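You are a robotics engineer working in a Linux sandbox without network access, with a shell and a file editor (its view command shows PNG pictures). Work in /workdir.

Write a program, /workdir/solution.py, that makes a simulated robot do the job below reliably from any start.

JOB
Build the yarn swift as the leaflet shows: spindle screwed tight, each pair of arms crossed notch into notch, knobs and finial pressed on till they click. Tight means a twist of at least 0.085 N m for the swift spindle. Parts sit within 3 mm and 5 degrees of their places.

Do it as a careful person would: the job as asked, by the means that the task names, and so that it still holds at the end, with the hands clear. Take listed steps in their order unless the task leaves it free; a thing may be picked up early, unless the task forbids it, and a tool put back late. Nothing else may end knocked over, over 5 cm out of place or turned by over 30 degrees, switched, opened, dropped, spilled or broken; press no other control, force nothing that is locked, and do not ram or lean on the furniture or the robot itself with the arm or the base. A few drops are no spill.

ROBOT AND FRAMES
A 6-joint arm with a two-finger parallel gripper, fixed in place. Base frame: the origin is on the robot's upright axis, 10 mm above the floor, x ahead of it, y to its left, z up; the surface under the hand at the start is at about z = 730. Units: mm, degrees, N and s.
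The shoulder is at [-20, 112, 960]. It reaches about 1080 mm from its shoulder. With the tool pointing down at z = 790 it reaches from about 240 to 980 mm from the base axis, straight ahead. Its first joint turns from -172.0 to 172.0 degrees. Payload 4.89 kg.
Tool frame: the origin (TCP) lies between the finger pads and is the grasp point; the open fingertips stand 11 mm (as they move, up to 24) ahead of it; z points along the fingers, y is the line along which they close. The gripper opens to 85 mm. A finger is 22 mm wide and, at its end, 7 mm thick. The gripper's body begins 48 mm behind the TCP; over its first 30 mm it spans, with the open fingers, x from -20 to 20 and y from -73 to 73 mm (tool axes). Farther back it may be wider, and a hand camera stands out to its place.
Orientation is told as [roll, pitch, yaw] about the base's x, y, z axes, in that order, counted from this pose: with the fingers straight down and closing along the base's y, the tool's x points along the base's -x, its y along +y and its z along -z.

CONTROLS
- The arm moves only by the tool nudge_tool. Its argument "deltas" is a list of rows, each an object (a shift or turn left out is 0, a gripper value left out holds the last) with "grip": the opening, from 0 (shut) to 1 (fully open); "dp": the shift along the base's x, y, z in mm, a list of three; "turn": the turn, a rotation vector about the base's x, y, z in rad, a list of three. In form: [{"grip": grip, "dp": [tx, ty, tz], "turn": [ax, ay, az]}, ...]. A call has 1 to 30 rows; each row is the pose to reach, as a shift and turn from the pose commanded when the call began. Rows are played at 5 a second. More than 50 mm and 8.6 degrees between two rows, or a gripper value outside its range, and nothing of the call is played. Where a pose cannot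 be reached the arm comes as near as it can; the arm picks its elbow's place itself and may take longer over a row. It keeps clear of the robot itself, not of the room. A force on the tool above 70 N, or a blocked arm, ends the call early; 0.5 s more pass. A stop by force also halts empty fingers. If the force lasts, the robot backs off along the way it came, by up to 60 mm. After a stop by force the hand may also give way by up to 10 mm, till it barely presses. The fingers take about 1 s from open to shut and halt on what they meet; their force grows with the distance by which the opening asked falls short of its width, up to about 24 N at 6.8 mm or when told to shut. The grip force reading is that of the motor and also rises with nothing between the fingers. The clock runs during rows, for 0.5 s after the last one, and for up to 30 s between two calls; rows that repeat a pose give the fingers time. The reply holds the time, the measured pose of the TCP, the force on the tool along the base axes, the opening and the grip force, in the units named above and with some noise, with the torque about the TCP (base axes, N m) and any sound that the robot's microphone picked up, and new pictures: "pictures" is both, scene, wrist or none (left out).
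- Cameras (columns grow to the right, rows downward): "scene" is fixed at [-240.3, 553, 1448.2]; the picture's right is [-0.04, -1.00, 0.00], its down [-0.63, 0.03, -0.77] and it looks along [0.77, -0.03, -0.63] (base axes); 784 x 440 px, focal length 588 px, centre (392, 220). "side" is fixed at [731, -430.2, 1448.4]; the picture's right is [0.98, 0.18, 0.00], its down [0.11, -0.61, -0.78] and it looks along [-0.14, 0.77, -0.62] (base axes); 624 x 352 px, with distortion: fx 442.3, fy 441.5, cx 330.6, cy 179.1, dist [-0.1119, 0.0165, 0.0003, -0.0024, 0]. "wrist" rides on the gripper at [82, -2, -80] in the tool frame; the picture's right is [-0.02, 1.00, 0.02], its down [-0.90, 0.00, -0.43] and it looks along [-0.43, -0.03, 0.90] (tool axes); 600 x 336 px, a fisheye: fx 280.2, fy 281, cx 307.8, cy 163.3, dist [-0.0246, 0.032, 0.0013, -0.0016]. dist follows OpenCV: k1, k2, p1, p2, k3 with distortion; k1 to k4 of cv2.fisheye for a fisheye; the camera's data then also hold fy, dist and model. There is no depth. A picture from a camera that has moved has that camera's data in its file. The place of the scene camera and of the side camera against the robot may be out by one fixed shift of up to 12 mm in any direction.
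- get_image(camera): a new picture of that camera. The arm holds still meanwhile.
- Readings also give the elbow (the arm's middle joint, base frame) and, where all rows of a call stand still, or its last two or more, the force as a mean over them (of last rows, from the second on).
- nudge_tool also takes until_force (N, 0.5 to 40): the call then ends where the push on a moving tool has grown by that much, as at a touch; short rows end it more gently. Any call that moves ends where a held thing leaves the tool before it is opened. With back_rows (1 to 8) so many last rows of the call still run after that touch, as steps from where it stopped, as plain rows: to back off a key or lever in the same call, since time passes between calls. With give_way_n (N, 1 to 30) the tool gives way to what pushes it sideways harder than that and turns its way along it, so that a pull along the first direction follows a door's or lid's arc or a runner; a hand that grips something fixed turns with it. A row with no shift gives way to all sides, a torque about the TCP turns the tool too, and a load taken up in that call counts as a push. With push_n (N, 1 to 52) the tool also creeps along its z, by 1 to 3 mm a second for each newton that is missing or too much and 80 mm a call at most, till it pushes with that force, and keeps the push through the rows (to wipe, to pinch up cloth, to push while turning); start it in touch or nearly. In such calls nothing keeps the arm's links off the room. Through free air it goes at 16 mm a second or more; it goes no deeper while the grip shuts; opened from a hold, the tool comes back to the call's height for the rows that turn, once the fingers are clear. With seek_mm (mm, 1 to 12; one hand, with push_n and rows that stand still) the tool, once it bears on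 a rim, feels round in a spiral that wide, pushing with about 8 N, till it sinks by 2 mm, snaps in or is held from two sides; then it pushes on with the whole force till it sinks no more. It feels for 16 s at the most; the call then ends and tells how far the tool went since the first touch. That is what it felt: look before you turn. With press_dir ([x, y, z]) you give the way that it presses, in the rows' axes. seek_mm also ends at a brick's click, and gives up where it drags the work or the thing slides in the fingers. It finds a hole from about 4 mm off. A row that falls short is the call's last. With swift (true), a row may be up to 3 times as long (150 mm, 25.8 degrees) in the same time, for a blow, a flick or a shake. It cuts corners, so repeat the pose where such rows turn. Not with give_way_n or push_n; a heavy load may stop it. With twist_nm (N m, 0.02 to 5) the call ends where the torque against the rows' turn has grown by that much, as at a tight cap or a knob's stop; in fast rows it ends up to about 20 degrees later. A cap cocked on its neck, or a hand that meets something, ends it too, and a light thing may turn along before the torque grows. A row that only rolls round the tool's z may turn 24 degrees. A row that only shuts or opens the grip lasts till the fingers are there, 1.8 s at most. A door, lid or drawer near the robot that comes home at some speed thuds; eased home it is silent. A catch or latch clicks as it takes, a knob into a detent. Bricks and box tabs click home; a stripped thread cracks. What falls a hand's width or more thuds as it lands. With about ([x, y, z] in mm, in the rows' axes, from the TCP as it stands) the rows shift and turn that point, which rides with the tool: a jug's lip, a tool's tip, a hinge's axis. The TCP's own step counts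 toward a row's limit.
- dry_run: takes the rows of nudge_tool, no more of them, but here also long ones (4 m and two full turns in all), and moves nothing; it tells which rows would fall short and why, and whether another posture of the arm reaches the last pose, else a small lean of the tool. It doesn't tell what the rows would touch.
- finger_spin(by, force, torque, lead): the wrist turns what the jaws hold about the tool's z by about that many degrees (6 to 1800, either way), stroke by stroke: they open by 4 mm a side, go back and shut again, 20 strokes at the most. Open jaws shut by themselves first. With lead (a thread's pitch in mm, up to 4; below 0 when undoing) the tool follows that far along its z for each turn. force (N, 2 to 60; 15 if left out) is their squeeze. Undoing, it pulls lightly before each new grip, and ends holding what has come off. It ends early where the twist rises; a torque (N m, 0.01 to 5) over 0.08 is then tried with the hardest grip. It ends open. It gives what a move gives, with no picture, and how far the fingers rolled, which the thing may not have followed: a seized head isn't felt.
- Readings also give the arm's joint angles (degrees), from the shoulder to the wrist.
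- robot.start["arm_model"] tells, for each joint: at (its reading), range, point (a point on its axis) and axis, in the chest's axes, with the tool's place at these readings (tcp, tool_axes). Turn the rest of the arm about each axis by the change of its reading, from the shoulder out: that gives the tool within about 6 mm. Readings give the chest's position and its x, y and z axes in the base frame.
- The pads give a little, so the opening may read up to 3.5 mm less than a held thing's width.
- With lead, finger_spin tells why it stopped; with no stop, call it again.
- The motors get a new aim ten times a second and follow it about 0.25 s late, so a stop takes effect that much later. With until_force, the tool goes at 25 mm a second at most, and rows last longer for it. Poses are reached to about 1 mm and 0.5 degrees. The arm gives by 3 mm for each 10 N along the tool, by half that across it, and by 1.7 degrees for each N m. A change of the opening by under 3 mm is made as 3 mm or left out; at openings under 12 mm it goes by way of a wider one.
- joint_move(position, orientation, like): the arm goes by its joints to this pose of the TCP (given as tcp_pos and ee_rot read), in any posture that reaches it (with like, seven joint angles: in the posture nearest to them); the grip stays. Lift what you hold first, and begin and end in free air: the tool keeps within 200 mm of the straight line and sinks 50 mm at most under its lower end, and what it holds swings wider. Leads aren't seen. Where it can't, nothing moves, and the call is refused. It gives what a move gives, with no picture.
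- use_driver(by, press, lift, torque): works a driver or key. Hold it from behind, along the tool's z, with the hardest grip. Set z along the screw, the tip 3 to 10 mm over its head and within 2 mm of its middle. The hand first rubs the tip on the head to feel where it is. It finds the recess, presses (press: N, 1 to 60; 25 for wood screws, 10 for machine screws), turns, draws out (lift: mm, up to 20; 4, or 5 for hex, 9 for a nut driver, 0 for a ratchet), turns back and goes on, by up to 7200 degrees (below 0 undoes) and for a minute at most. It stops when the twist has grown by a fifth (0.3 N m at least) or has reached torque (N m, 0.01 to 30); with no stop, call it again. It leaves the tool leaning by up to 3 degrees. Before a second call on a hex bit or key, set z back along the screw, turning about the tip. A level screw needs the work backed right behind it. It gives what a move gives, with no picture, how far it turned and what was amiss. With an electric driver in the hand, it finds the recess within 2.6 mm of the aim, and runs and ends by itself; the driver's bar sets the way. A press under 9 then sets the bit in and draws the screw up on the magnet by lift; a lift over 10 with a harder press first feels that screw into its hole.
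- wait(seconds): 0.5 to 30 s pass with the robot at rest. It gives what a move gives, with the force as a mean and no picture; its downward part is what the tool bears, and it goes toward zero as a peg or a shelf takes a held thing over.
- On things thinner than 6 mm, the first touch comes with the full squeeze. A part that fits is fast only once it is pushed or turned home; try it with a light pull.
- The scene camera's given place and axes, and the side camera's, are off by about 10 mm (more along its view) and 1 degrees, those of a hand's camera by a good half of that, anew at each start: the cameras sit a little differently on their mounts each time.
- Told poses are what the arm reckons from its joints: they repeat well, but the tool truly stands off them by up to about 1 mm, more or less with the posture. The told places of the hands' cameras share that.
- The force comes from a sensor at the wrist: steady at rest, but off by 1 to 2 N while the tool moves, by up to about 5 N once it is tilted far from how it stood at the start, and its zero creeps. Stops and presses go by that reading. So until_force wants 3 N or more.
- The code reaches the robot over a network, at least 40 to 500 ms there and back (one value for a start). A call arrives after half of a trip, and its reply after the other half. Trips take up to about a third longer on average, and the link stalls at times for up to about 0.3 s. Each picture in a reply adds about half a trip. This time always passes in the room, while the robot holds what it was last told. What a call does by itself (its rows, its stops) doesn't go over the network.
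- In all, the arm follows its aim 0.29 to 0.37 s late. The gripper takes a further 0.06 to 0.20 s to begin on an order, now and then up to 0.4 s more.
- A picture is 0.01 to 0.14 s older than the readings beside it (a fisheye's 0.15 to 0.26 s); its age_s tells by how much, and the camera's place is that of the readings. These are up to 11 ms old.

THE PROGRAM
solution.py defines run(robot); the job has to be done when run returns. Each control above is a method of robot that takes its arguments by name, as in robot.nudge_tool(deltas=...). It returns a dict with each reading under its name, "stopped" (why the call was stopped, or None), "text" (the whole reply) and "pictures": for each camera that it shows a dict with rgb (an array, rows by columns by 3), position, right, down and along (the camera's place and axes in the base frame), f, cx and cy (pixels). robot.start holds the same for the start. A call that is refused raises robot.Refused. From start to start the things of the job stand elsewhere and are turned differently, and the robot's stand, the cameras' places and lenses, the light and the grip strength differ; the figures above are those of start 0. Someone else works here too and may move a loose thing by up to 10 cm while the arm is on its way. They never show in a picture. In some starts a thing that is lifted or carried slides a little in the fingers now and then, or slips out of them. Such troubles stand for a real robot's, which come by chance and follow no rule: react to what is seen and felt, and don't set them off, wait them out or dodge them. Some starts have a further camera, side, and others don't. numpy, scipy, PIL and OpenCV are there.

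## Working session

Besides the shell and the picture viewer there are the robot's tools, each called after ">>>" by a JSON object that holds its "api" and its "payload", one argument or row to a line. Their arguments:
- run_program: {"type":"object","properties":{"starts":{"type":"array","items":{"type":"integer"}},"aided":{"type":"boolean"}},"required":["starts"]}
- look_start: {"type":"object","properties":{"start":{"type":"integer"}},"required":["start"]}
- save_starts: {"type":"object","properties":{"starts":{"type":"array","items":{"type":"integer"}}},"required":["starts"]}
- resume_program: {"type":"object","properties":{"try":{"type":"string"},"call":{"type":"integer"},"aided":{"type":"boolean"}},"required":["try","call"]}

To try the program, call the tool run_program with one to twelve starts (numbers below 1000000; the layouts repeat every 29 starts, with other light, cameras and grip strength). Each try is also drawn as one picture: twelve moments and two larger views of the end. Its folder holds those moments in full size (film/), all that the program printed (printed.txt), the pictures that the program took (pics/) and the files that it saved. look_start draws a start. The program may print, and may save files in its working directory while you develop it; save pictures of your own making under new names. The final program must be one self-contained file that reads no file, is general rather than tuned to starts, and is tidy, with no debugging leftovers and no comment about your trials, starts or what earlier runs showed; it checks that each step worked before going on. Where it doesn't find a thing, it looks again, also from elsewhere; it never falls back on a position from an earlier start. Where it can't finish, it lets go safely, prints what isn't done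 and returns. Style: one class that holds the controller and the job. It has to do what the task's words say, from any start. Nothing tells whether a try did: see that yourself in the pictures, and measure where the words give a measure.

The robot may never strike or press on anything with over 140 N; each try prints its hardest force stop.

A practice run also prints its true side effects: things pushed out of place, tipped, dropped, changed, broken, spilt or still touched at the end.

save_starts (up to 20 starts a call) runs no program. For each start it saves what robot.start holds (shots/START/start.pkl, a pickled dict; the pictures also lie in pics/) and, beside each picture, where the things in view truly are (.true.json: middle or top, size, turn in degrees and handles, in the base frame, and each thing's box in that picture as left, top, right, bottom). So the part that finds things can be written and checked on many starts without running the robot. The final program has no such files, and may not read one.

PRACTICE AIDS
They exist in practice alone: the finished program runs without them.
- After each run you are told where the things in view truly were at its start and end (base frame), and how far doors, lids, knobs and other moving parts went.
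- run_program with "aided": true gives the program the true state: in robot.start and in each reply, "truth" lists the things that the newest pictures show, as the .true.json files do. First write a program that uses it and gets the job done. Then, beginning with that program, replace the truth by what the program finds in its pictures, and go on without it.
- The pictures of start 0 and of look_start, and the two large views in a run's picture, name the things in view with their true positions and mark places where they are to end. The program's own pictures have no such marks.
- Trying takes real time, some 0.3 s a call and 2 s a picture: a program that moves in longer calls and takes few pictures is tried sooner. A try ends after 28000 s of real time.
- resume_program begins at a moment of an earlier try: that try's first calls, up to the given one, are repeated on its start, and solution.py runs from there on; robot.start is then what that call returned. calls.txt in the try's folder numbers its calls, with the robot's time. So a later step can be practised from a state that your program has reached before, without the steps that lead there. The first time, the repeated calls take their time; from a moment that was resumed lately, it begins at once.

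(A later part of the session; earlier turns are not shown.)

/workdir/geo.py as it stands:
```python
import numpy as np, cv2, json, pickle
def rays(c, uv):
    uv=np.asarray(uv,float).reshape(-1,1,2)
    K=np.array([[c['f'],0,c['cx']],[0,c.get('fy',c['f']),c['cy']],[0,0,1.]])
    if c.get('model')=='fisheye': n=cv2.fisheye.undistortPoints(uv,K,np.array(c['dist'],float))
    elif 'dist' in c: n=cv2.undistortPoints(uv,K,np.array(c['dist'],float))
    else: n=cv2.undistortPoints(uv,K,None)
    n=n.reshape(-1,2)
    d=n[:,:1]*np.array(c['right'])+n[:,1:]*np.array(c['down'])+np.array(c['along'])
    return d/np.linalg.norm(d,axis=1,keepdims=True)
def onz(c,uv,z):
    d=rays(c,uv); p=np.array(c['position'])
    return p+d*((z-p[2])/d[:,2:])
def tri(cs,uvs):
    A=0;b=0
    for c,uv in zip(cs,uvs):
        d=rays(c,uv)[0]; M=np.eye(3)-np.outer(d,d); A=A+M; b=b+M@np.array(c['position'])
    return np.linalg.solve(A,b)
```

>>> {"api": "run_program", "payload": {
  "starts": [0],
  "aided": true
}}

```text
start 0: the program ran to its end; ended at 46 s after 39 calls; force stops 0; side effects: none; picture: runs/003_start0/film.png
truly, at the start (base frame, mm): stone foot middle [618.0, 411.0, 754.0], turned 1.0 degrees; bearing ring middle [335.0, 332.0, 734.0], turned 158.0 degrees; cross arm middle [795.0, 362.0, 739.0], turned 49.0 degrees; cross arm middle [802.0, 294.0, 739.0], turned 49.0 degrees; cross arm middle [864.0, 273.0, 739.0], turned 57.0 degrees; cross arm middle [890.0, 157.0, 739.0], turned 28.0 degrees; cane sleeve middle [413.0, 645.0, 781.0], turned 75.0 degrees; cane stave middle [362.0, 447.0, 808.0], turned -44.0 degrees; cane stave middle [401.0, 494.0, 808.0], turned -51.0 degrees; cane stave middle [439.0, 541.0, 808.0], turned 135.0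 degrees; cane stave middle [477.0, 588.0, 808.0], turned -180.0 degrees; top collar middle [604.0, 184.0, 736.0], turned 148.0 degrees; swift spindle middle [315.0, 576.0, 743.0], turned 66.0 degrees; stave knob middle [376.0, 698.0, 741.0], turned -54.0 degrees; stave knob middle [449.0, 906.0, 741.0], turned -44.0 degrees; stave knob middle [536.0, 634.0, 741.0], turned 62.0 degrees
truly, at the end (base frame, mm): stone foot middle [618.0, 411.0, 754.0], turned 1.0 degrees; bearing ring middle [335.0, 332.0, 734.0], turned 158.0 degrees; cross arm middle [795.0, 362.0, 739.0], turned 49.0 degrees; cross arm middle [802.0, 294.0, 739.0], turned 49.0 degrees; cross arm middle [864.0, 273.0, 739.0], turned 57.0 degrees; cross arm middle [890.0, 157.0, 739.0], turned 28.0 degrees; cane sleeve middle [413.0, 645.0, 781.0], turned 75.0 degrees; cane stave middle [362.0, 447.0, 808.0], turned -44.0 degrees; cane stave middle [401.0, 494.0, 808.0], turned -51.0 degrees; cane stave middle [439.0, 541.0, 808.0], turned 135.0 degrees; cane stave middle [477.0, 588.0, 808.0], turned -180.0 degrees; top collar middle [604.0, 184.0, 736.0], turned 148.0 degrees; swift spindle middle [315.0, 576.0, 743.0], turned 66.0 degrees; stave knob middle [376.0, 698.0, 741.0], turned -54.0 degrees; stave knob middle [449.0, 906.0, 741.0], turned -44.0 degrees; stave knob middle [536.0, 634.0, 741.0], turned 62.0 degrees
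6.0, 103.9, 90.2, 48.2] | elbow: [294.1, 273.9, 1185.9] | joints allow a turn about the tool's z of: [120.0, -220.0] | chest position: [0.1, -0.2, 960.0] | chest axes: [[1.0, 0.0, 0.0], [0.0, 1.0, 0.0], [0.0, 0.0, 1.0]]
time: 25.1 | tcp_pos: [617.7, 411.0, 1000.1] | ee_rot: [-0.1, -0.2, 0.2] | contact_force: [-0.8, 0.7, -0.4] | mean force: [-0.77, 0.7, -0.27] | wrist_torque: [-0.12, -0.1, 0.0] | width: 85.1 | grasp_force: 0.1 | joint angles: [25.3, 27.9, 0.0, 76.0, 104.0, 90.1, 25.1] | elbow: [237.1, 91.0, 1335.9] | joints allow a turn about the tool's z of: [150.0, -200.0] | chest position: [0.1, -0.2, 960.0] | chest axes: [[1.0, 0.0, 0.0], [0.0, 1.0, 0.0], [0.0, 0.0, 1.0]]
time: 28.8 | tcp_pos: [617.6, 411.3, 849.6] | ee_rot: [-0.1, -0.1, 0.2] | contact_force: [0.5, -0.2, 0.6] | wrist_torque: [0.02, 0.07, 0.02] | width: 85.1 | grasp_force: 0.0 | joint angles: [25.3, 36.0, 0.0, 86.7, 122.9, 90.1, 25.1] | elbow: [282.9, 112.9, 1303.9] | joints allow a turn about the tool's z of: [150.0, -200.0] | chest position: [0.1, -0.2, 960.0] | chest axes: [[1.0, 0.0, 0.0], [0.0, 1.0, 0.0], [0.0, 0.0, 1.0]]
time: 33.6 | tcp_pos: [800.1, 329.9, 900.0] | ee_rot: [-0.1, -0.1, 0.2] | contact_force: [0.6, -0.5, 1.2] | wrist_torque: [0.07, 0.08, 0.01] | width: 85.1 | grasp_force: 0.1 | joint angles: [14.6, 48.7, 0.0, 55.8, 104.6, 90.1, 14.4] | elbow: [367.0, 86.9, 1240.0] | joints allow a turn about the tool's z of: [160.0, -190.0] | chest position: [0.1, -0.2, 960.0] | chest axes: [[1.0, 0.0, 0.0], [0.0, 1.0, 0.0], [0.0, 0.0, 1.0]]
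time: 39.5 | tcp_pos: [315.1, 576.2, 999.9] | ee_rot: [-0.1, -0.2, 0.2] | contact_force: [0.2, -0.4, 0.1] | mean force: [0.28, -0.44, 0.13] | wrist_torque: [0.06, 0.02, 0.01] | width: 85.1 | grasp_force: 0.0 | joint angles: [53.9, 19.5, 0.0, 88.1, 107.7, 90.2, 53.7] | elbow: [138.0, 119.0, 1361.0] | joints allow a turn about the tool's z of: [120.0, -220.0] | chest position: [0.1, -0.2, 960.0] | chest axes: [[1.0, 0.0, 0.0], [0.0, 1.0, 0.0], [0.0, 0.0, 1.0]]
time: 43.4 | tcp_pos: [314.6, 576.4, 850.1] | ee_rot: [-0.1, -0.1, 0.2] | contact_force: [0.6, -0.1, 0.1] | wrist_torque: [0.01, 0.08, 0.02] | width: 85.1 | grasp_force: 0.1 | joint angles: [53.9, 29.0, 0.0, 98.7, 127.7, 90.2, 53.8] | elbow: [175.1, 170.1, 1331.9] | joints allow a turn about the tool's z of: [120.0, -220.0] | chest position: [0.1, -0.2, 960.0] | chest axes: [[1.0, 0.0, 0.0], [0.0, 1.0, 0.0], [0.0, 0.0, 1.0]]
dict_keys(['stopped', 'text', 'taken', 'truth', 'pictures']) taken
```

```bash
cd /workdir; ls runs/003_start0 runs/003_start0/pics; head -c 600 runs/003_start0/calls.txt; cat > mont.py <<'E'
import sys,cv2,numpy as np
def mont(ims,cols,out,scale=1):
    h=max(i.shape[0] for i in ims); w=max(i.shape[1] for i in ims)
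    ims=[cv2.copyMakeBorder(i,0,h-i.shape[0],0,w-i.shape[1],0) for i in ims]
    while len(ims)%cols: ims.append(np.zeros_like(ims[0]))
    M=np.vstack([np.hstack(ims[k:k+cols]) for k in range(0,len(ims),cols)])
    if scale!=1: M=cv2.resize(M,None,fx=scale,fy=scale,interpolation=cv2.INTER_CUBIC if scale>1 else cv2.INTER_AREA)
    cv2.imwrite(out,M)
if __name__=='__main__':
    mont([cv2.imread(f) for f in sys.argv[3:]],int(sys.argv[1]),'v/a.png',float(sys.argv[2]))
E
python3 -c "
import pickle
from mont import *
L=pickle.load(open('runs/003_start0/log.pkl','rb'))
mont([l['c']['rgb'][::-1,::-1,::-1].copy() for l in L[:6]],2,'v/a.png',1.3)
mont([l['c']['rgb'][:,:,::-1].copy() for l in L[6:]],2,'v/b.png',1.3)
for l in L: print(sorted(set(t['name'] for t in l['truth'])))
"
```

```text
runs/003_start0:
calls.txt
film
film.png
log.pkl
pics
printed.txt
solution.py

runs/003_start0/pics:
000_scene.json
000_scene.png
000_side.json
000_side.png
000_wrist.json
000_wrist.png
002_wrist.json
002_wrist.png
005_wrist.json
005_wrist.png
007_wrist.json
007_wrist.png
009_wrist.json
009_wrist.png
012_wrist.json
012_wrist.png
014_wrist.json
014_wrist.png
020_wrist.json
020_wrist.png
025_wrist.json
025_wrist.png
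030_wrist.json
030_wrist.png
035_wrist.json
035_wrist.png
040_wrist.json
040_wrist.png
044_wrist.json
044_wrist.png
045_scene.json
045_scene.png
1 3.0 s nudge_tool
2 3.1 s get_image
3 5.0 s nudge_tool
4 5.1 s get_image
5 7.0 s nudge_tool
6 7.1 s get_image
7 8.9 s nudge_tool
8 9.0 s get_image
9 10.8 s nudge_tool
10 10.9 s get_image
11 12.7 s nudge_tool
12 12.8 s get_image
13 15.2 s nudge_tool
14 16.4 s nudge_tool
15 18.4 s nudge_tool
16 20.0 s nudge_tool
17 20.1 s get_image
18 21.7 s nudge_tool
19 24.1 s nudge_tool
20 25.1 s nudge_tool
21 25.2 s get_image
22 26.2 s nudge_tool
23 27.2 s nudge_tool
24 28.8 s nudge_tool
25 28.9 s get_image
26 30.5 s nudge_tool
27 32.3 s nudge_tool
28 33.6 s nudge_tool
29 33.7 s get_image
30 35.2 s nudge_to['bearing ring', 'cane sleeve', 'cane stave', 'cross arm', 'stave knob', 'stone foot', 'swift spindle', 'top collar']
['bearing ring', 'cane sleeve', 'cane stave', 'cross arm', 'stave knob', 'stone foot', 'swift spindle', 'top collar']
['bearing ring', 'cane sleeve', 'cane stave', 'cross arm', 'stave knob', 'stone foot', 'swift spindle', 'top collar']
['bearing ring', 'cane sleeve', 'cane stave', 'cross arm', 'stave knob', 'stone foot', 'swift spindle', 'top collar']
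['bearing ring', 'cane sleeve', 'cane stave', 'cross arm', 'stave knob', 'stone foot', 'swift spindle', 'top collar']
['bearing ring', 'cane sleeve', 'cane stave', 'cross arm', 'stave knob', 'stone foot', 'swift spindle', 'top collar']
['bearing ring', 'cane sleeve', 'cane stave', 'cross arm', 'stave knob', 'stone foot', 'swift spindle', 'top collar']
['bearing ring', 'cane sleeve', 'cane stave', 'cross arm', 'stave knob', 'stone foot', 'swift spindle', 'top collar']
['bearing ring', 'cane sleeve', 'cane stave', 'cross arm', 'stave knob', 'stone foot', 'swift spindle', 'top collar']
['bearing ring', 'cane sleeve', 'cane stave', 'cross arm', 'stave knob', 'stone foot', 'swift spindle', 'top collar']
['bearing ring', 'cane sleeve', 'cane stave', 'cross arm', 'stave knob', 'stone foot', 'swift spindle', 'top collar']
['bearing ring', 'cane sleeve', 'cane stave', 'cross arm', 'stave knob', 'stone foot', 'swift spindle', 'top collar']
```

View /workdir/v/a.png

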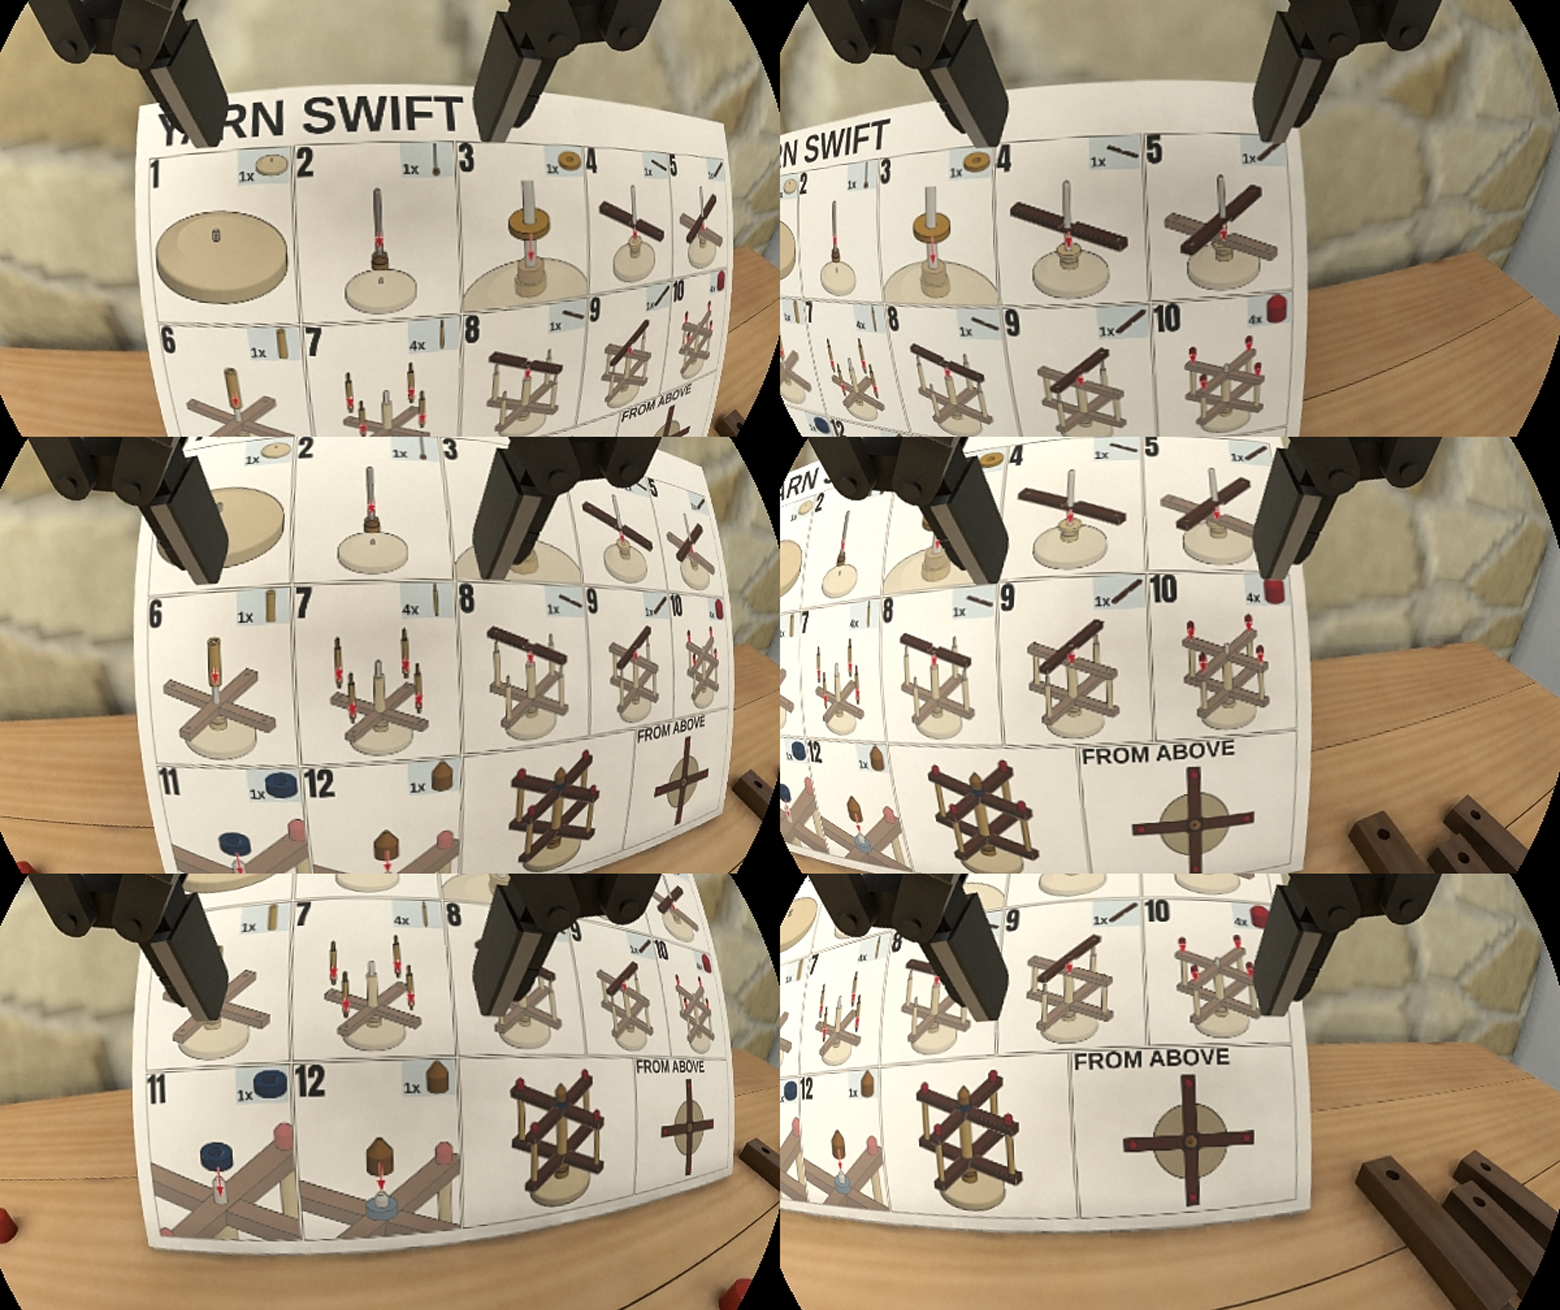

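View /workdir/v/b.png

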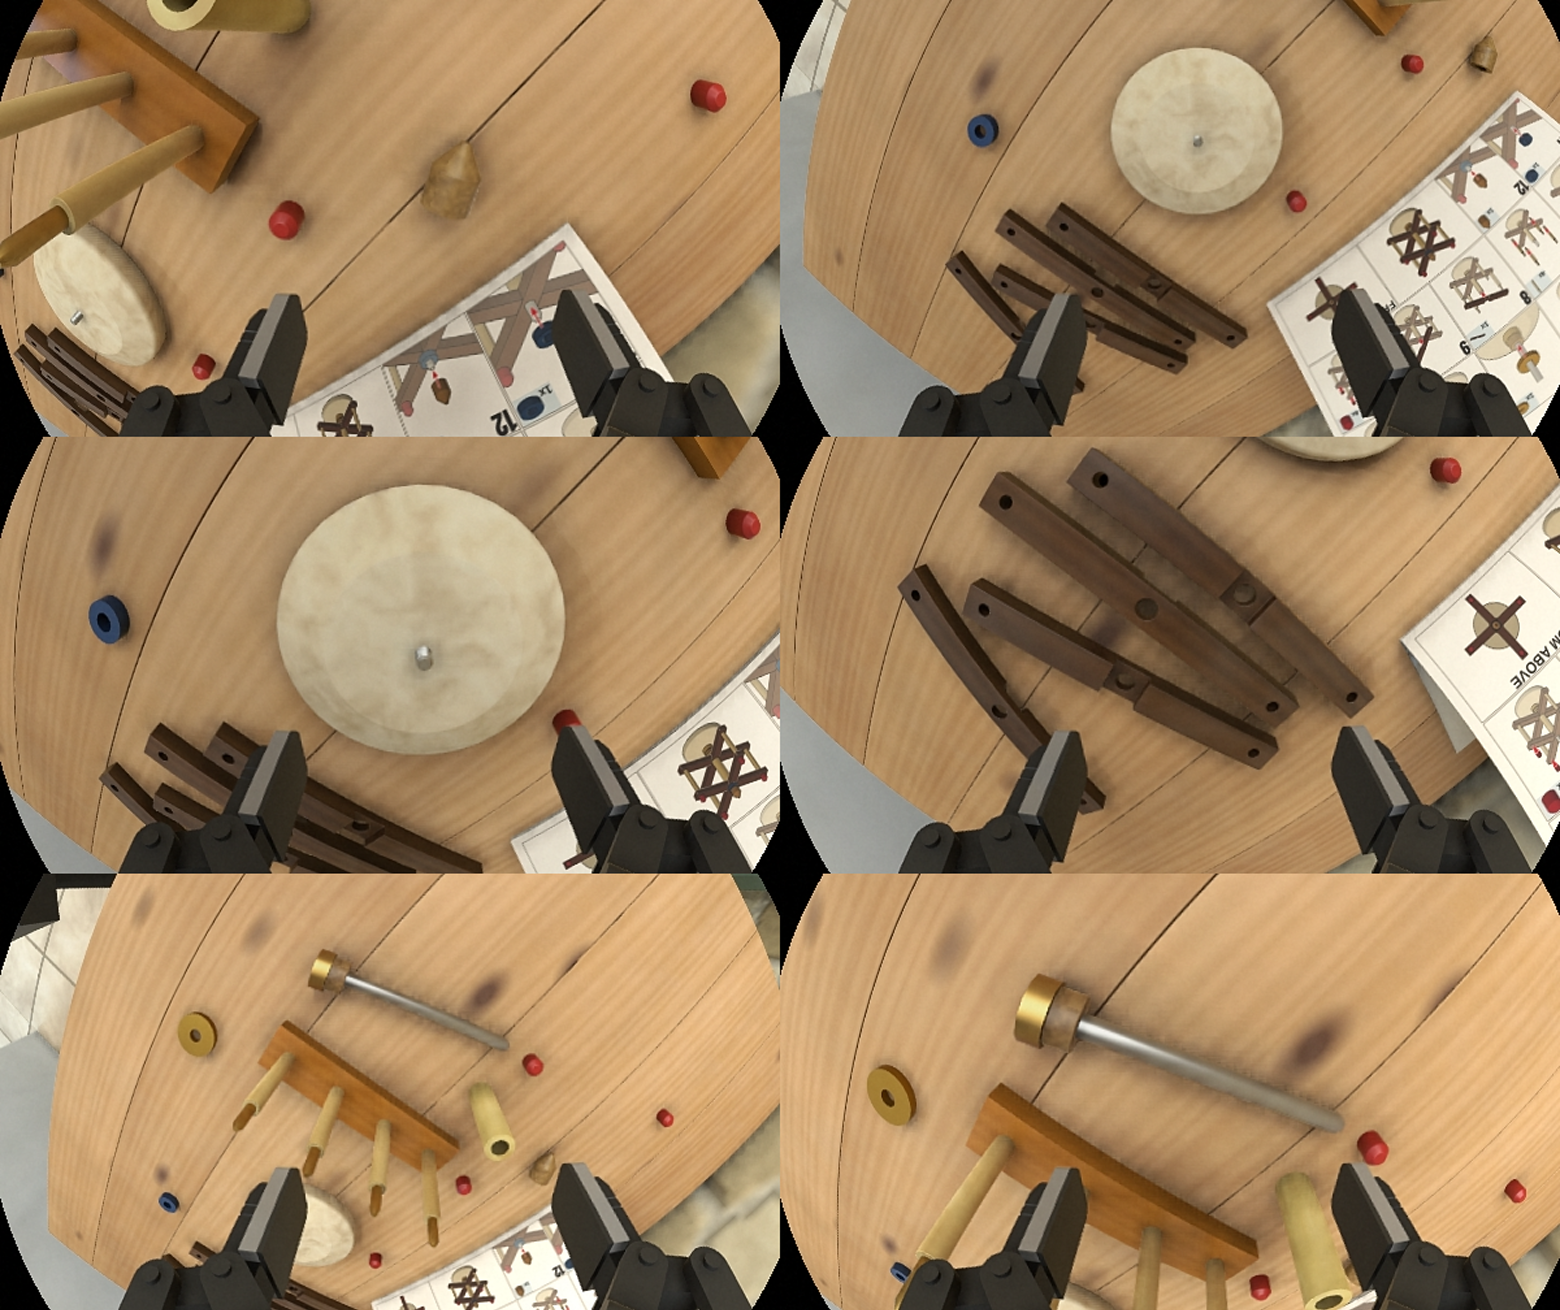

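```bash
cd /workdir
python3 -c "
from geo import *
import glob
for i in range(29):
    s=pickle.load(open(f'shots/{i}/start.pkl','rb')); P=s['pictures']
    pol=lambda p:(round(float(np.degrees(np.arctan2(p[1],p[0]-60)))),round(float(np.hypot(p[0]-60,p[1]))))
    a=onz(P['scene'],[(392,220)],735)[0]; b=onz(P['side'],[(312,176)],735)[0]
    T={}
    for f in glob.glob(f'shots/{i}/pics/*.true.json'):
        for t in json.load(open(f))['things']: T[(t['name'],tuple(t['centre']))]=t
    e=''
    if T:
        q=np.array([pol(k[1]) for k in T]); f=[t for k,t in T.items() if k[0]=='stone foot'][0]
        e=(pol(f['centre']),q.min(0),q.max(0),f['size'],f['foot_top_z'],sorted(set((k[0][-6:],t['tilt']) for k,t in T.items() if t['tilt'] not in(0,))))
    print(i,pol(a),pol(b),pol(s['tcp_pos']),*e)
"
python3 -c "
import cv2
from mont import *
a=cv2.imread('shots/3/pics/000_scene.png')[20:180,440:600]
b=cv2.imread('shots/16/pics/000_scene.png')[20:180,50:210]
c=cv2.imread('shots/5/pics/000_scene.png')[20:180,300:460]
mont([a,b,c],3,'v/a.png',2.5)"
```

```text
0 (42, 770) (45, 645) (51, 516) (36, 693) [ 11 431] [ 67 986] [162.0, 162.0, 47.0] [730.0, 777.0] [('pindle', 94), ('ss arm', 180)]
1 (35, 701) (31, 722) (71, 517)
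2 (48, 751) (48, 772) (38, 589) (44, 827) [ 16 560] [ 69 973] [167.0, 167.0, 49.0] [737.0, 786.0] [('pindle', 94), ('ss arm', 180)]
3 (-18, 720) (-23, 653) (-31, 577) (-35, 598) [-50 410] [ 11 931] [148.0, 148.0, 44.0] [743.0, 787.0] [('pindle', 94), ('ss arm', 180)]
4 (51, 681) (52, 704) (95, 555)
5 (-27, 810) (-19, 686) (1, 579) (-24, 499) [-52 445] [ 13 870] [163.0, 163.0, 48.0] [748.0, 796.0] [('pindle', 94), ('ss arm', 180)]
6 (44, 725) (34, 623) (71, 623)
7 (51, 732) (47, 750) (60, 601)
8 (53, 727) (50, 771) (39, 540) (49, 831) [ 21 516] [ 82 890] [169.0, 169.0, 50.0] [733.0, 782.0] [('pindle', 94), ('ss arm', 180)]
9 (54, 763) (50, 724) (66, 536)
10 (37, 706) (37, 678) (43, 570)
11 (36, 680) (42, 574) (35, 423) (43, 667) [ 12 415] [ 69 909] [155.0, 155.0, 46.0] [742.0, 788.0] [('pindle', 94), ('ss arm', 180)]
12 (45, 765) (41, 767) (49, 481)
13 (43, 628) (45, 785) (35, 493)
14 (-12, 719) (-10, 684) (-24, 429) (-17, 636) [-41 480] [ 26 910] [152.0, 152.0, 45.0] [747.0, 791.0] [('pindle', 94), ('ss arm', 180)]
15 (45, 734) (41, 721) (20, 504)
16 (31, 832) (22, 852) (59, 449) (26, 657) [ -2 499] [ 59 971] [159.0, 159.0, 47.0] [750.0, 796.0] [('pindle', 94), ('ss arm', 180)]
17 (33, 837) (23, 644) (68, 590) (29, 784) [  6 465] [ 54 983] [166.0, 166.0, 49.0] [737.0, 785.0] [('pindle', 94), ('ss arm', 180)]
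18 (38, 693) (44, 709) (54, 569)
19 (48, 670) (50, 728) (4, 501)
20 (39, 798) (36, 759) (68, 446)
21 (40, 647) (46, 576) (7, 501) (42, 695) [ 12 388] [ 76 941] [165.0, 165.0, 49.0] [730.0, 779.0] [('pindle', 94), ('ss arm', 180)]
22 (37, 763) (48, 655) (96, 441)
23 (42, 737) (43, 747) (14, 519)
24 (42, 737) (53, 642) (27, 392)
25 (39, 821) (31, 717) (83, 542)
26 (36, 725) (44, 699) (34, 478)
27 (36, 678) (37, 742) (61, 505) (36, 699) [  2 572] [ 70 893] [148.0, 148.0, 44.0] [732.0, 775.0] [('pindle', 94), ('ss arm', 180)]
28 (58, 706) (57, 700) (16, 503)
```

View /workdir/v/a.png

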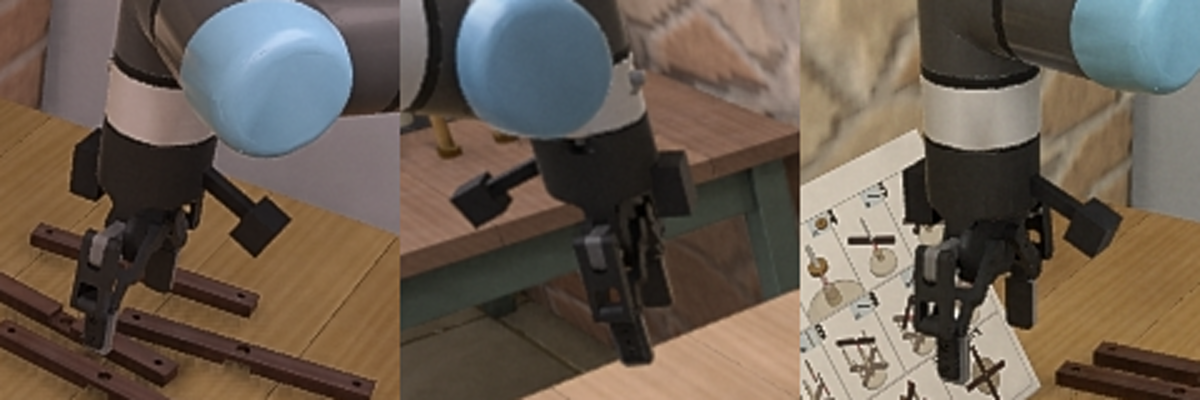

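```bash
cd /workdir; cat > base.py <<'E'
import numpy as np, cv2, pickle
from scipy.spatial.transform import Rotation as Rot
DOWN=np.diag([-1.,1.,-1.]); UP=np.array([0,0,1.])
def rz(d): return Rot.from_euler('z',d,degrees=True).as_matrix()
def ry(d): return Rot.from_euler('y',d,degrees=True).as_matrix()
def rx(d): return Rot.from_euler('x',d,degrees=True).as_matrix()
def bearing(p): return np.degrees(np.arctan2(p[1],p[0]-60))
def polar(b,r,z): return np.array([60+r*np.cos(np.radians(b)),r*np.sin(np.radians(b)),z])
def wrap(a): return (a+180)%360-180
def ori(yaw,pitch=0,roll=0): return rz(yaw)@rx(roll)@ry(pitch)@DOWN
def split(R):
    z=R[:,2]; ax=np.cross(-UP,z); n=np.linalg.norm(ax)
    sw=ax/max(n,1e-9)*np.arctan2(n,-z[2])
    M=Rot.from_rotvec(-sw).as_matrix()@R@DOWN
    return sw,np.degrees(np.arctan2(M[1,0],M[0,0]))
class B:
    def __init__(s,robot):
        s.r=robot; s.take(robot.start); s.sync(); s.n=0; s.log=[]; s.g=None
    def take(s,o):
        s.o=o; s.p=np.array(o['tcp_pos'],float); s.R=Rot.from_euler('xyz',o['ee_rot'],degrees=True).as_matrix()@DOWN
        return o
    def sync(s): s.cp=s.p.copy(); s.cR=s.R.copy()
    def say(s,o,tag=''):
        print(tag,' | '.join(l for l in o['text'].split('\n') if not l.startswith(('chest','elbow','joint'))))
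    def go(s,p,R=None,grip=None,step=45,ang=7,hold=0,show=False,arc=False,**kw):
        p=np.array(p,float); R=s.cR if R is None else R
        s0,y0=split(s.cR); s1,y1=split(R); b0=bearing(s.cp)-12; b1=bearing(p)-12
        y0=b0+wrap(y0-b0); y1=b1+wrap(y1-b1)
        n=max(1,int(np.ceil(max(np.linalg.norm(p-s.cp)/step*(1.2 if arc else 1),(abs(y1-y0)+np.degrees(np.linalg.norm(s1-s0)))/ang))))
        r0=np.hypot(s.cp[0]-60,s.cp[1]); r1=np.hypot(p[0]-60,p[1])
        path=[]
        for t in np.arange(1,n+1)/n:
            q=polar(b0+12+(b1-b0)*t,r0+(r1-r0)*t,s.cp[2]+(p[2]-s.cp[2])*t) if arc else s.cp+(p-s.cp)*t
            path.append((q,Rot.from_rotvec(s0+(s1-s0)*t).as_matrix()@rz(y0+(y1-y0)*t)@DOWN))
        path+=[path[-1]]*hold
        for k in range(0,len(path),30):
            rows=[{'dp':[float(v) for v in q-s.cp],'turn':[float(v) for v in Rot.from_matrix(M@s.cR.T).as_rotvec()]} for q,M in path[k:k+30]]
            if grip is not None:
                for r in rows: r['grip']=grip/85
            o=s.take(s.r.nudge_tool(deltas=rows,**kw))
            if show or o['stopped']: s.say(o,show)
            if o['stopped']: s.sync(); return o
            s.cp,s.cR=path[k:k+30][-1]
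        return o
    def by(s,d,**kw): return s.go(s.cp+np.array(d,float),**kw)
    def grip(s,g,show=False): return s.go(s.cp,grip=g,show=show)
    def pic(s,tag='',cam='wrist'):
        o=s.r.get_image(camera=cam); c=o['pictures'][cam]
        s.log.append(dict(c=c,p=s.p,R=s.R,truth=o.get('truth'),tag=tag,cam=cam,w=s.o['width'],q=s.o['joint angles'])); s.truth=o.get('truth')
        return c
    def over(s,p,R=None,z=1040,**kw):
        if s.cp[2]<z-1: s.go([s.cp[0],s.cp[1],z])
        s.go([p[0],p[1],z],R,arc=True); return s.go(p,R,**kw)
    def campose(s,t,dist,yaw,lean):
        R=ori(yaw,25-lean); d=R@np.array([-0.5,0,0.866])
        return np.array(t)-d*dist-R@np.array([80,0,-77.]),R
    def save(s): pickle.dump(s.log,open('log.pkl','wb'))
E
cat base.py > solution.py; cat >> solution.py <<'E'
def run(robot):
    b=B(robot)
    c=robot.start['pictures']['scene']
    # hand seen square-on
    z=np.array(c['down']); 
    for name,x in (('xr',c['right']),('xa',-c['along'])):
        x=np.array(x); x=x-z*(x@z); x/=np.linalg.norm(x); R=np.c_[x,np.cross(z,x),z]
        R=Rot.from_matrix(R).as_matrix()
        b.go(c['position']+c['along']*480+z*100,R,hold=2,show=name); b.pic(name,'scene')
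    for g in (50,28,12,0):
        b.grip(g,show=g+.1); b.go(b.cp,hold=1); b.pic('g%d'%g,'scene'); b.pic('g%d'%g)
    b.go([450,200,1040],ori(30),arc=True)
    for g in (0,20,40,60,85):
        b.go([450,200,770],ori(30),grip=g,hold=2,show='above')
        b.by([0,0,-35],step=1.5,until_force=4,show='touch')
        b.say(b.take(robot.wait(seconds=0.5)),'wait')
        b.go(b.cp,hold=1,show='still')
    b.go([450,200,1040])
    for name,t,dist,leans,yaws in (('foot',[618,411,760],190,(10,50,60),(-60,0)),('spindle',[285,510,745],160,(10,50),(-10,60,150)),('ring',[335,332,734],160,(10,45),(0,90)),('collar',[604,184,736],160,(10,45),(0,90)),
        ('arm',[795,362,745],160,(10,45),(-41,49)),('arme',[713,268,745],150,(10,45),(-41,49)),('stave',[362,447,850],170,(30,65),(20,110)),('sleeve',[413,645,820],190,(10,40),(-40,20)),('finial',[519,717,745],170,(10,40),(-90,-50))):
        first=True
        for yaw in yaws:
            for lean in leans:
                p,R=b.campose(t,dist,yaw,lean)
                if first: b.over(p,R,hold=2,z=1000)
                else: b.go(p,R,hold=2)
                first=False; b.pic(name)
            first=name in('spindle','stave','ring')
    b.over([400,400,1050])
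    b.save()
E
```

```text
(no output)
```

>>> {"api": "run_program", "payload": {
  "starts": [0],
  "aided": true
}}

```text
start 0: the program ran to its end; ended at 251 s after 150 calls; force stops 0; side effects: none; picture: runs/004_start0/film.png
truly, at the start (base frame, mm): stone foot middle [618.0, 411.0, 754.0], turned 1.0 degrees; bearing ring middle [335.0, 332.0, 734.0], turned 158.0 degrees; cross arm middle [795.0, 362.0, 739.0], turned 49.0 degrees; cross arm middle [802.0, 294.0, 739.0], turned 49.0 degrees; cross arm middle [864.0, 273.0, 739.0], turned 57.0 degrees; cross arm middle [890.0, 157.0, 739.0], turned 28.0 degrees; cane sleeve middle [413.0, 645.0, 781.0], turned 75.0 degrees; cane stave middle [362.0, 447.0, 808.0], turned -44.0 degrees; cane stave middle [401.0, 494.0, 808.0], turned -51.0 degrees; cane stave middle [439.0, 541.0, 808.0], turned 135.0 degrees; cane stave middle [477.0, 588.0, 808.0], turned -180.0 degrees; top collar middle [604.0, 184.0, 736.0], turned 148.0 degrees; swift spindle middle [315.0, 576.0, 743.0], turned 66.0 degrees; stave knob middle [376.0, 698.0, 741.0], turned -54.0 degrees; stave knob middle [449.0, 906.0, 741.0], turned -44.0 degrees; stave knob middle [536.0, 634.0, 741.0], turned 62.0 degrees
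truly, at the end (base frame, mm): stone foot middle [618.0, 411.0, 754.0], turned 1.0 degrees; bearing ring middle [335.0, 332.0, 734.0], turned 158.0 degrees; cross arm middle [795.0, 362.0, 739.0], turned 49.0 degrees; cross arm middle [802.0, 294.0, 739.0], turned 49.0 degrees; cross arm middle [864.0, 273.0, 739.0], turned 57.0 degrees; cross arm middle [890.0, 157.0, 739.0], turned 28.0 degrees; cane sleeve middle [413.0, 645.0, 781.0], turned 75.0 degrees; cane stave middle [362.0, 447.0, 808.0], turned -44.0 degrees; cane stave middle [401.0, 494.0, 808.0], turned -51.0 degrees; cane stave middle [439.0, 541.0, 808.0], turned 135.0 degrees; cane stave middle [477.0, 588.0, 808.0], turned -180.0 degrees; top collar middle [604.0, 184.0, 736.0], turned 148.0 degrees; swift spindle middle [315.0, 576.0, 743.0], turned 66.0 degrees; stave knob middle [376.0, 698.0, 741.0], turned -54.0 degrees; stave knob middle [449.0, 906.0, 741.0], turned -44.0 degrees; stave knob middle [536.0, 634.0, 741.0], turned 62.0 degrees
opped in row 14: the force on the tool changed by as much as was asked; the commanded pose now lies on the row's line, as far along as the tool got
wait time: 44.9 | tcp_pos: [449.9, 199.2, 752.5] | ee_rot: [-0.2, 0.0, 30.4] | contact_force: [0.2, -0.1, 0.0] | mean force: [0.24, 0.0, 0.17] | wrist_torque: [0.02, 0.03, 0.01] | width: 40.0 | grasp_force: 0.1
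still time: 46.0 | tcp_pos: [449.9, 199.2, 752.5] | ee_rot: [-0.2, 0.0, 30.4] | contact_force: [0.3, -0.1, 0.1] | mean force: [0.22, 0.0, 0.12] | wrist_torque: [0.0, 0.04, 0.02] | width: 40.0 | grasp_force: 0.1
above time: 47.5 | tcp_pos: [449.9, 200.5, 769.4] | ee_rot: [0.1, 0.4, 29.9] | contact_force: [0.5, 0.0, -0.7] | mean force: [0.16, 0.0, -0.58] | wrist_torque: [-0.02, 0.07, -0.01] | width: 59.9 | grasp_force: 0.0
touch time: 51.4 | tcp_pos: [449.8, 200.4, 748.9] | ee_rot: [0.0, 0.4, 29.9] | contact_force: [0.5, 0.8, 0.9] | wrist_torque: [-0.09, 0.1, 0.02] | width: 59.9 | grasp_force: 0.0 | stopped in row 17: the force on the tool changed by as much as was asked; the commanded pose now lies on the row's line, as far along as the tool got
wait time: 52.5 | tcp_pos: [449.9, 200.4, 749.0] | ee_rot: [0.1, 0.5, 29.9] | contact_force: [0.5, 0.6, 0.4] | mean force: [0.49, 0.63, 0.5] | wrist_torque: [-0.09, 0.1, 0.02] | width: 59.9 | grasp_force: 0.0
still time: 53.7 | tcp_pos: [449.9, 200.4, 749.0] | ee_rot: [0.1, 0.5, 29.9] | contact_force: [0.5, 0.5, 0.3] | mean force: [0.47, 0.6, 0.38] | wrist_torque: [-0.08, 0.1, 0.02] | width: 59.9 | grasp_force: 0.2
above time: 55.1 | tcp_pos: [449.6, 200.5, 770.1] | ee_rot: [0.2, -0.2, 29.9] | contact_force: [0.6, -0.1, 0.1] | mean force: [0.13, -0.37, 0.04] | wrist_torque: [0.0, 0.09, 0.0] | width: 84.8 | grasp_force: 0.1
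touch time: 60.1 | tcp_pos: [450.0, 199.8, 741.0] | ee_rot: [0.1, -0.2, 29.9] | contact_force: [0.2, 0.9, 1.5] | wrist_torque: [-0.11, 0.07, 0.01] | width: 85.1 | grasp_force: 0.1 | stopped in row 22: the force on the tool changed by as much as was asked; the commanded pose now lies on the row's line, as far along as the tool got
wait time: 61.2 | tcp_pos: [450.0, 199.8, 741.1] | ee_rot: [0.2, -0.2, 29.9] | contact_force: [0.3, 0.8, 0.9] | mean force: [0.31, 0.87, 1.2] | wrist_torque: [-0.11, 0.06, 0.01] | width: 85.1 | grasp_force: 0.2
still time: 62.4 | tcp_pos: [450.0, 199.8, 741.1] | ee_rot: [0.2, -0.2, 29.9] | contact_force: [0.3, 0.7, 1.2] | mean force: [0.32, 0.78, 1.15] | wrist_torque: [-0.1, 0.07, 0.01] | width: 85.1 | grasp_force: 0.1
```

```bash
cd /workdir; grep -E "^(touch|x[ra])" runs/004_start0/printed.txt | cut -c1-200; python3 -c "
import pickle
from mont import *
L=pickle.load(open('runs/004_start0/log.pkl','rb'))
S=[l for l in L if l['cam']=='scene']
def proj(c,X):
    d=X-c['position']; return np.c_[c['cx']+c['f']*(d@c['right'])/(d@c['along']),c['cy']+c['f']*(d@c['down'])/(d@c['along'])]
ims=[]
for k,l in enumerate(S):
    if k in (2,4): continue
    im=cv2.resize(l['c']['rgb'][:,:,::-1].copy(),None,fx=1.5,fy=1.5)
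    im=(255*(im/255.)**0.6).astype('uint8')
    for a in range(-120,121,20):
        for z in range(-260,41,20):
            u=proj(l['c'],(l['p']+l['R']@([a,0,z] if k==0 else [0,a,z]))[None])[0]*1.5
            cv2.circle(im,tuple(u.astype(int)),2 if a*z==0 else 1,(0,0,255),-1)
    ims.append(im[:,380:800])
mont(ims,4,'v/a.png')
W=[l for l in L if l['cam']=='wrist' and l['tag'][0]!='g']
mont([l['c']['rgb'][60:270,200:410,::-1].copy() for l in W],8,'v/b.png',1)
"
```

```text
xr time: 5.0 | tcp_pos: [68.2, 539.7, 1066.8] | ee_rot: [39.2, -0.3, 87.5] | contact_force: [1.1, 0.1, 1.4] | mean force: [0.44, 0.72, 1.2] | wrist_torque: [-0.07, -0.02, -0.01] | width: 85.1 | grasp_
xa time: 8.9 | tcp_pos: [68.2, 539.9, 1066.9] | ee_rot: [0.2, 39.2, -2.1] | contact_force: [1.5, 1.2, 0.3] | mean force: [1.35, 1.16, 0.46] | wrist_torque: [-0.21, 0.13, 0.09] | width: 85.1 | grasp_fo
touch time: 29.7 | tcp_pos: [450.0, 200.3, 753.8] | ee_rot: [-0.2, 0.0, 29.9] | contact_force: [0.3, -0.4, 0.8] | wrist_torque: [0.04, 0.01, 0.0] | width: 0.0 | grasp_force: 18.1 | stopped in row 14: 
touch time: 36.6 | tcp_pos: [450.2, 200.4, 754.2] | ee_rot: [0.2, -0.2, 29.9] | contact_force: [0.6, 0.1, 0.3] | wrist_torque: [0.0, 0.04, 0.02] | width: 19.9 | grasp_force: 0.0 | stopped in row 13: t
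touch time: 43.8 | tcp_pos: [449.9, 199.2, 752.5] | ee_rot: [-0.2, 0.0, 30.4] | contact_force: [0.4, 0.0, 0.1] | wrist_torque: [0.0, 0.05, 0.02] | width: 40.0 | grasp_force: 0.0 | stopped in row 14: t
touch time: 51.4 | tcp_pos: [449.8, 200.4, 748.9] | ee_rot: [0.0, 0.4, 29.9] | contact_force: [0.5, 0.8, 0.9] | wrist_torque: [-0.09, 0.1, 0.02] | width: 59.9 | grasp_force: 0.0 | stopped in row 17: t
touch time: 60.1 | tcp_pos: [450.0, 199.8, 741.0] | ee_rot: [0.1, -0.2, 29.9] | contact_force: [0.2, 0.9, 1.5] | wrist_torque: [-0.11, 0.07, 0.01] | width: 85.1 | grasp_force: 0.1 | stopped in row 22:
```

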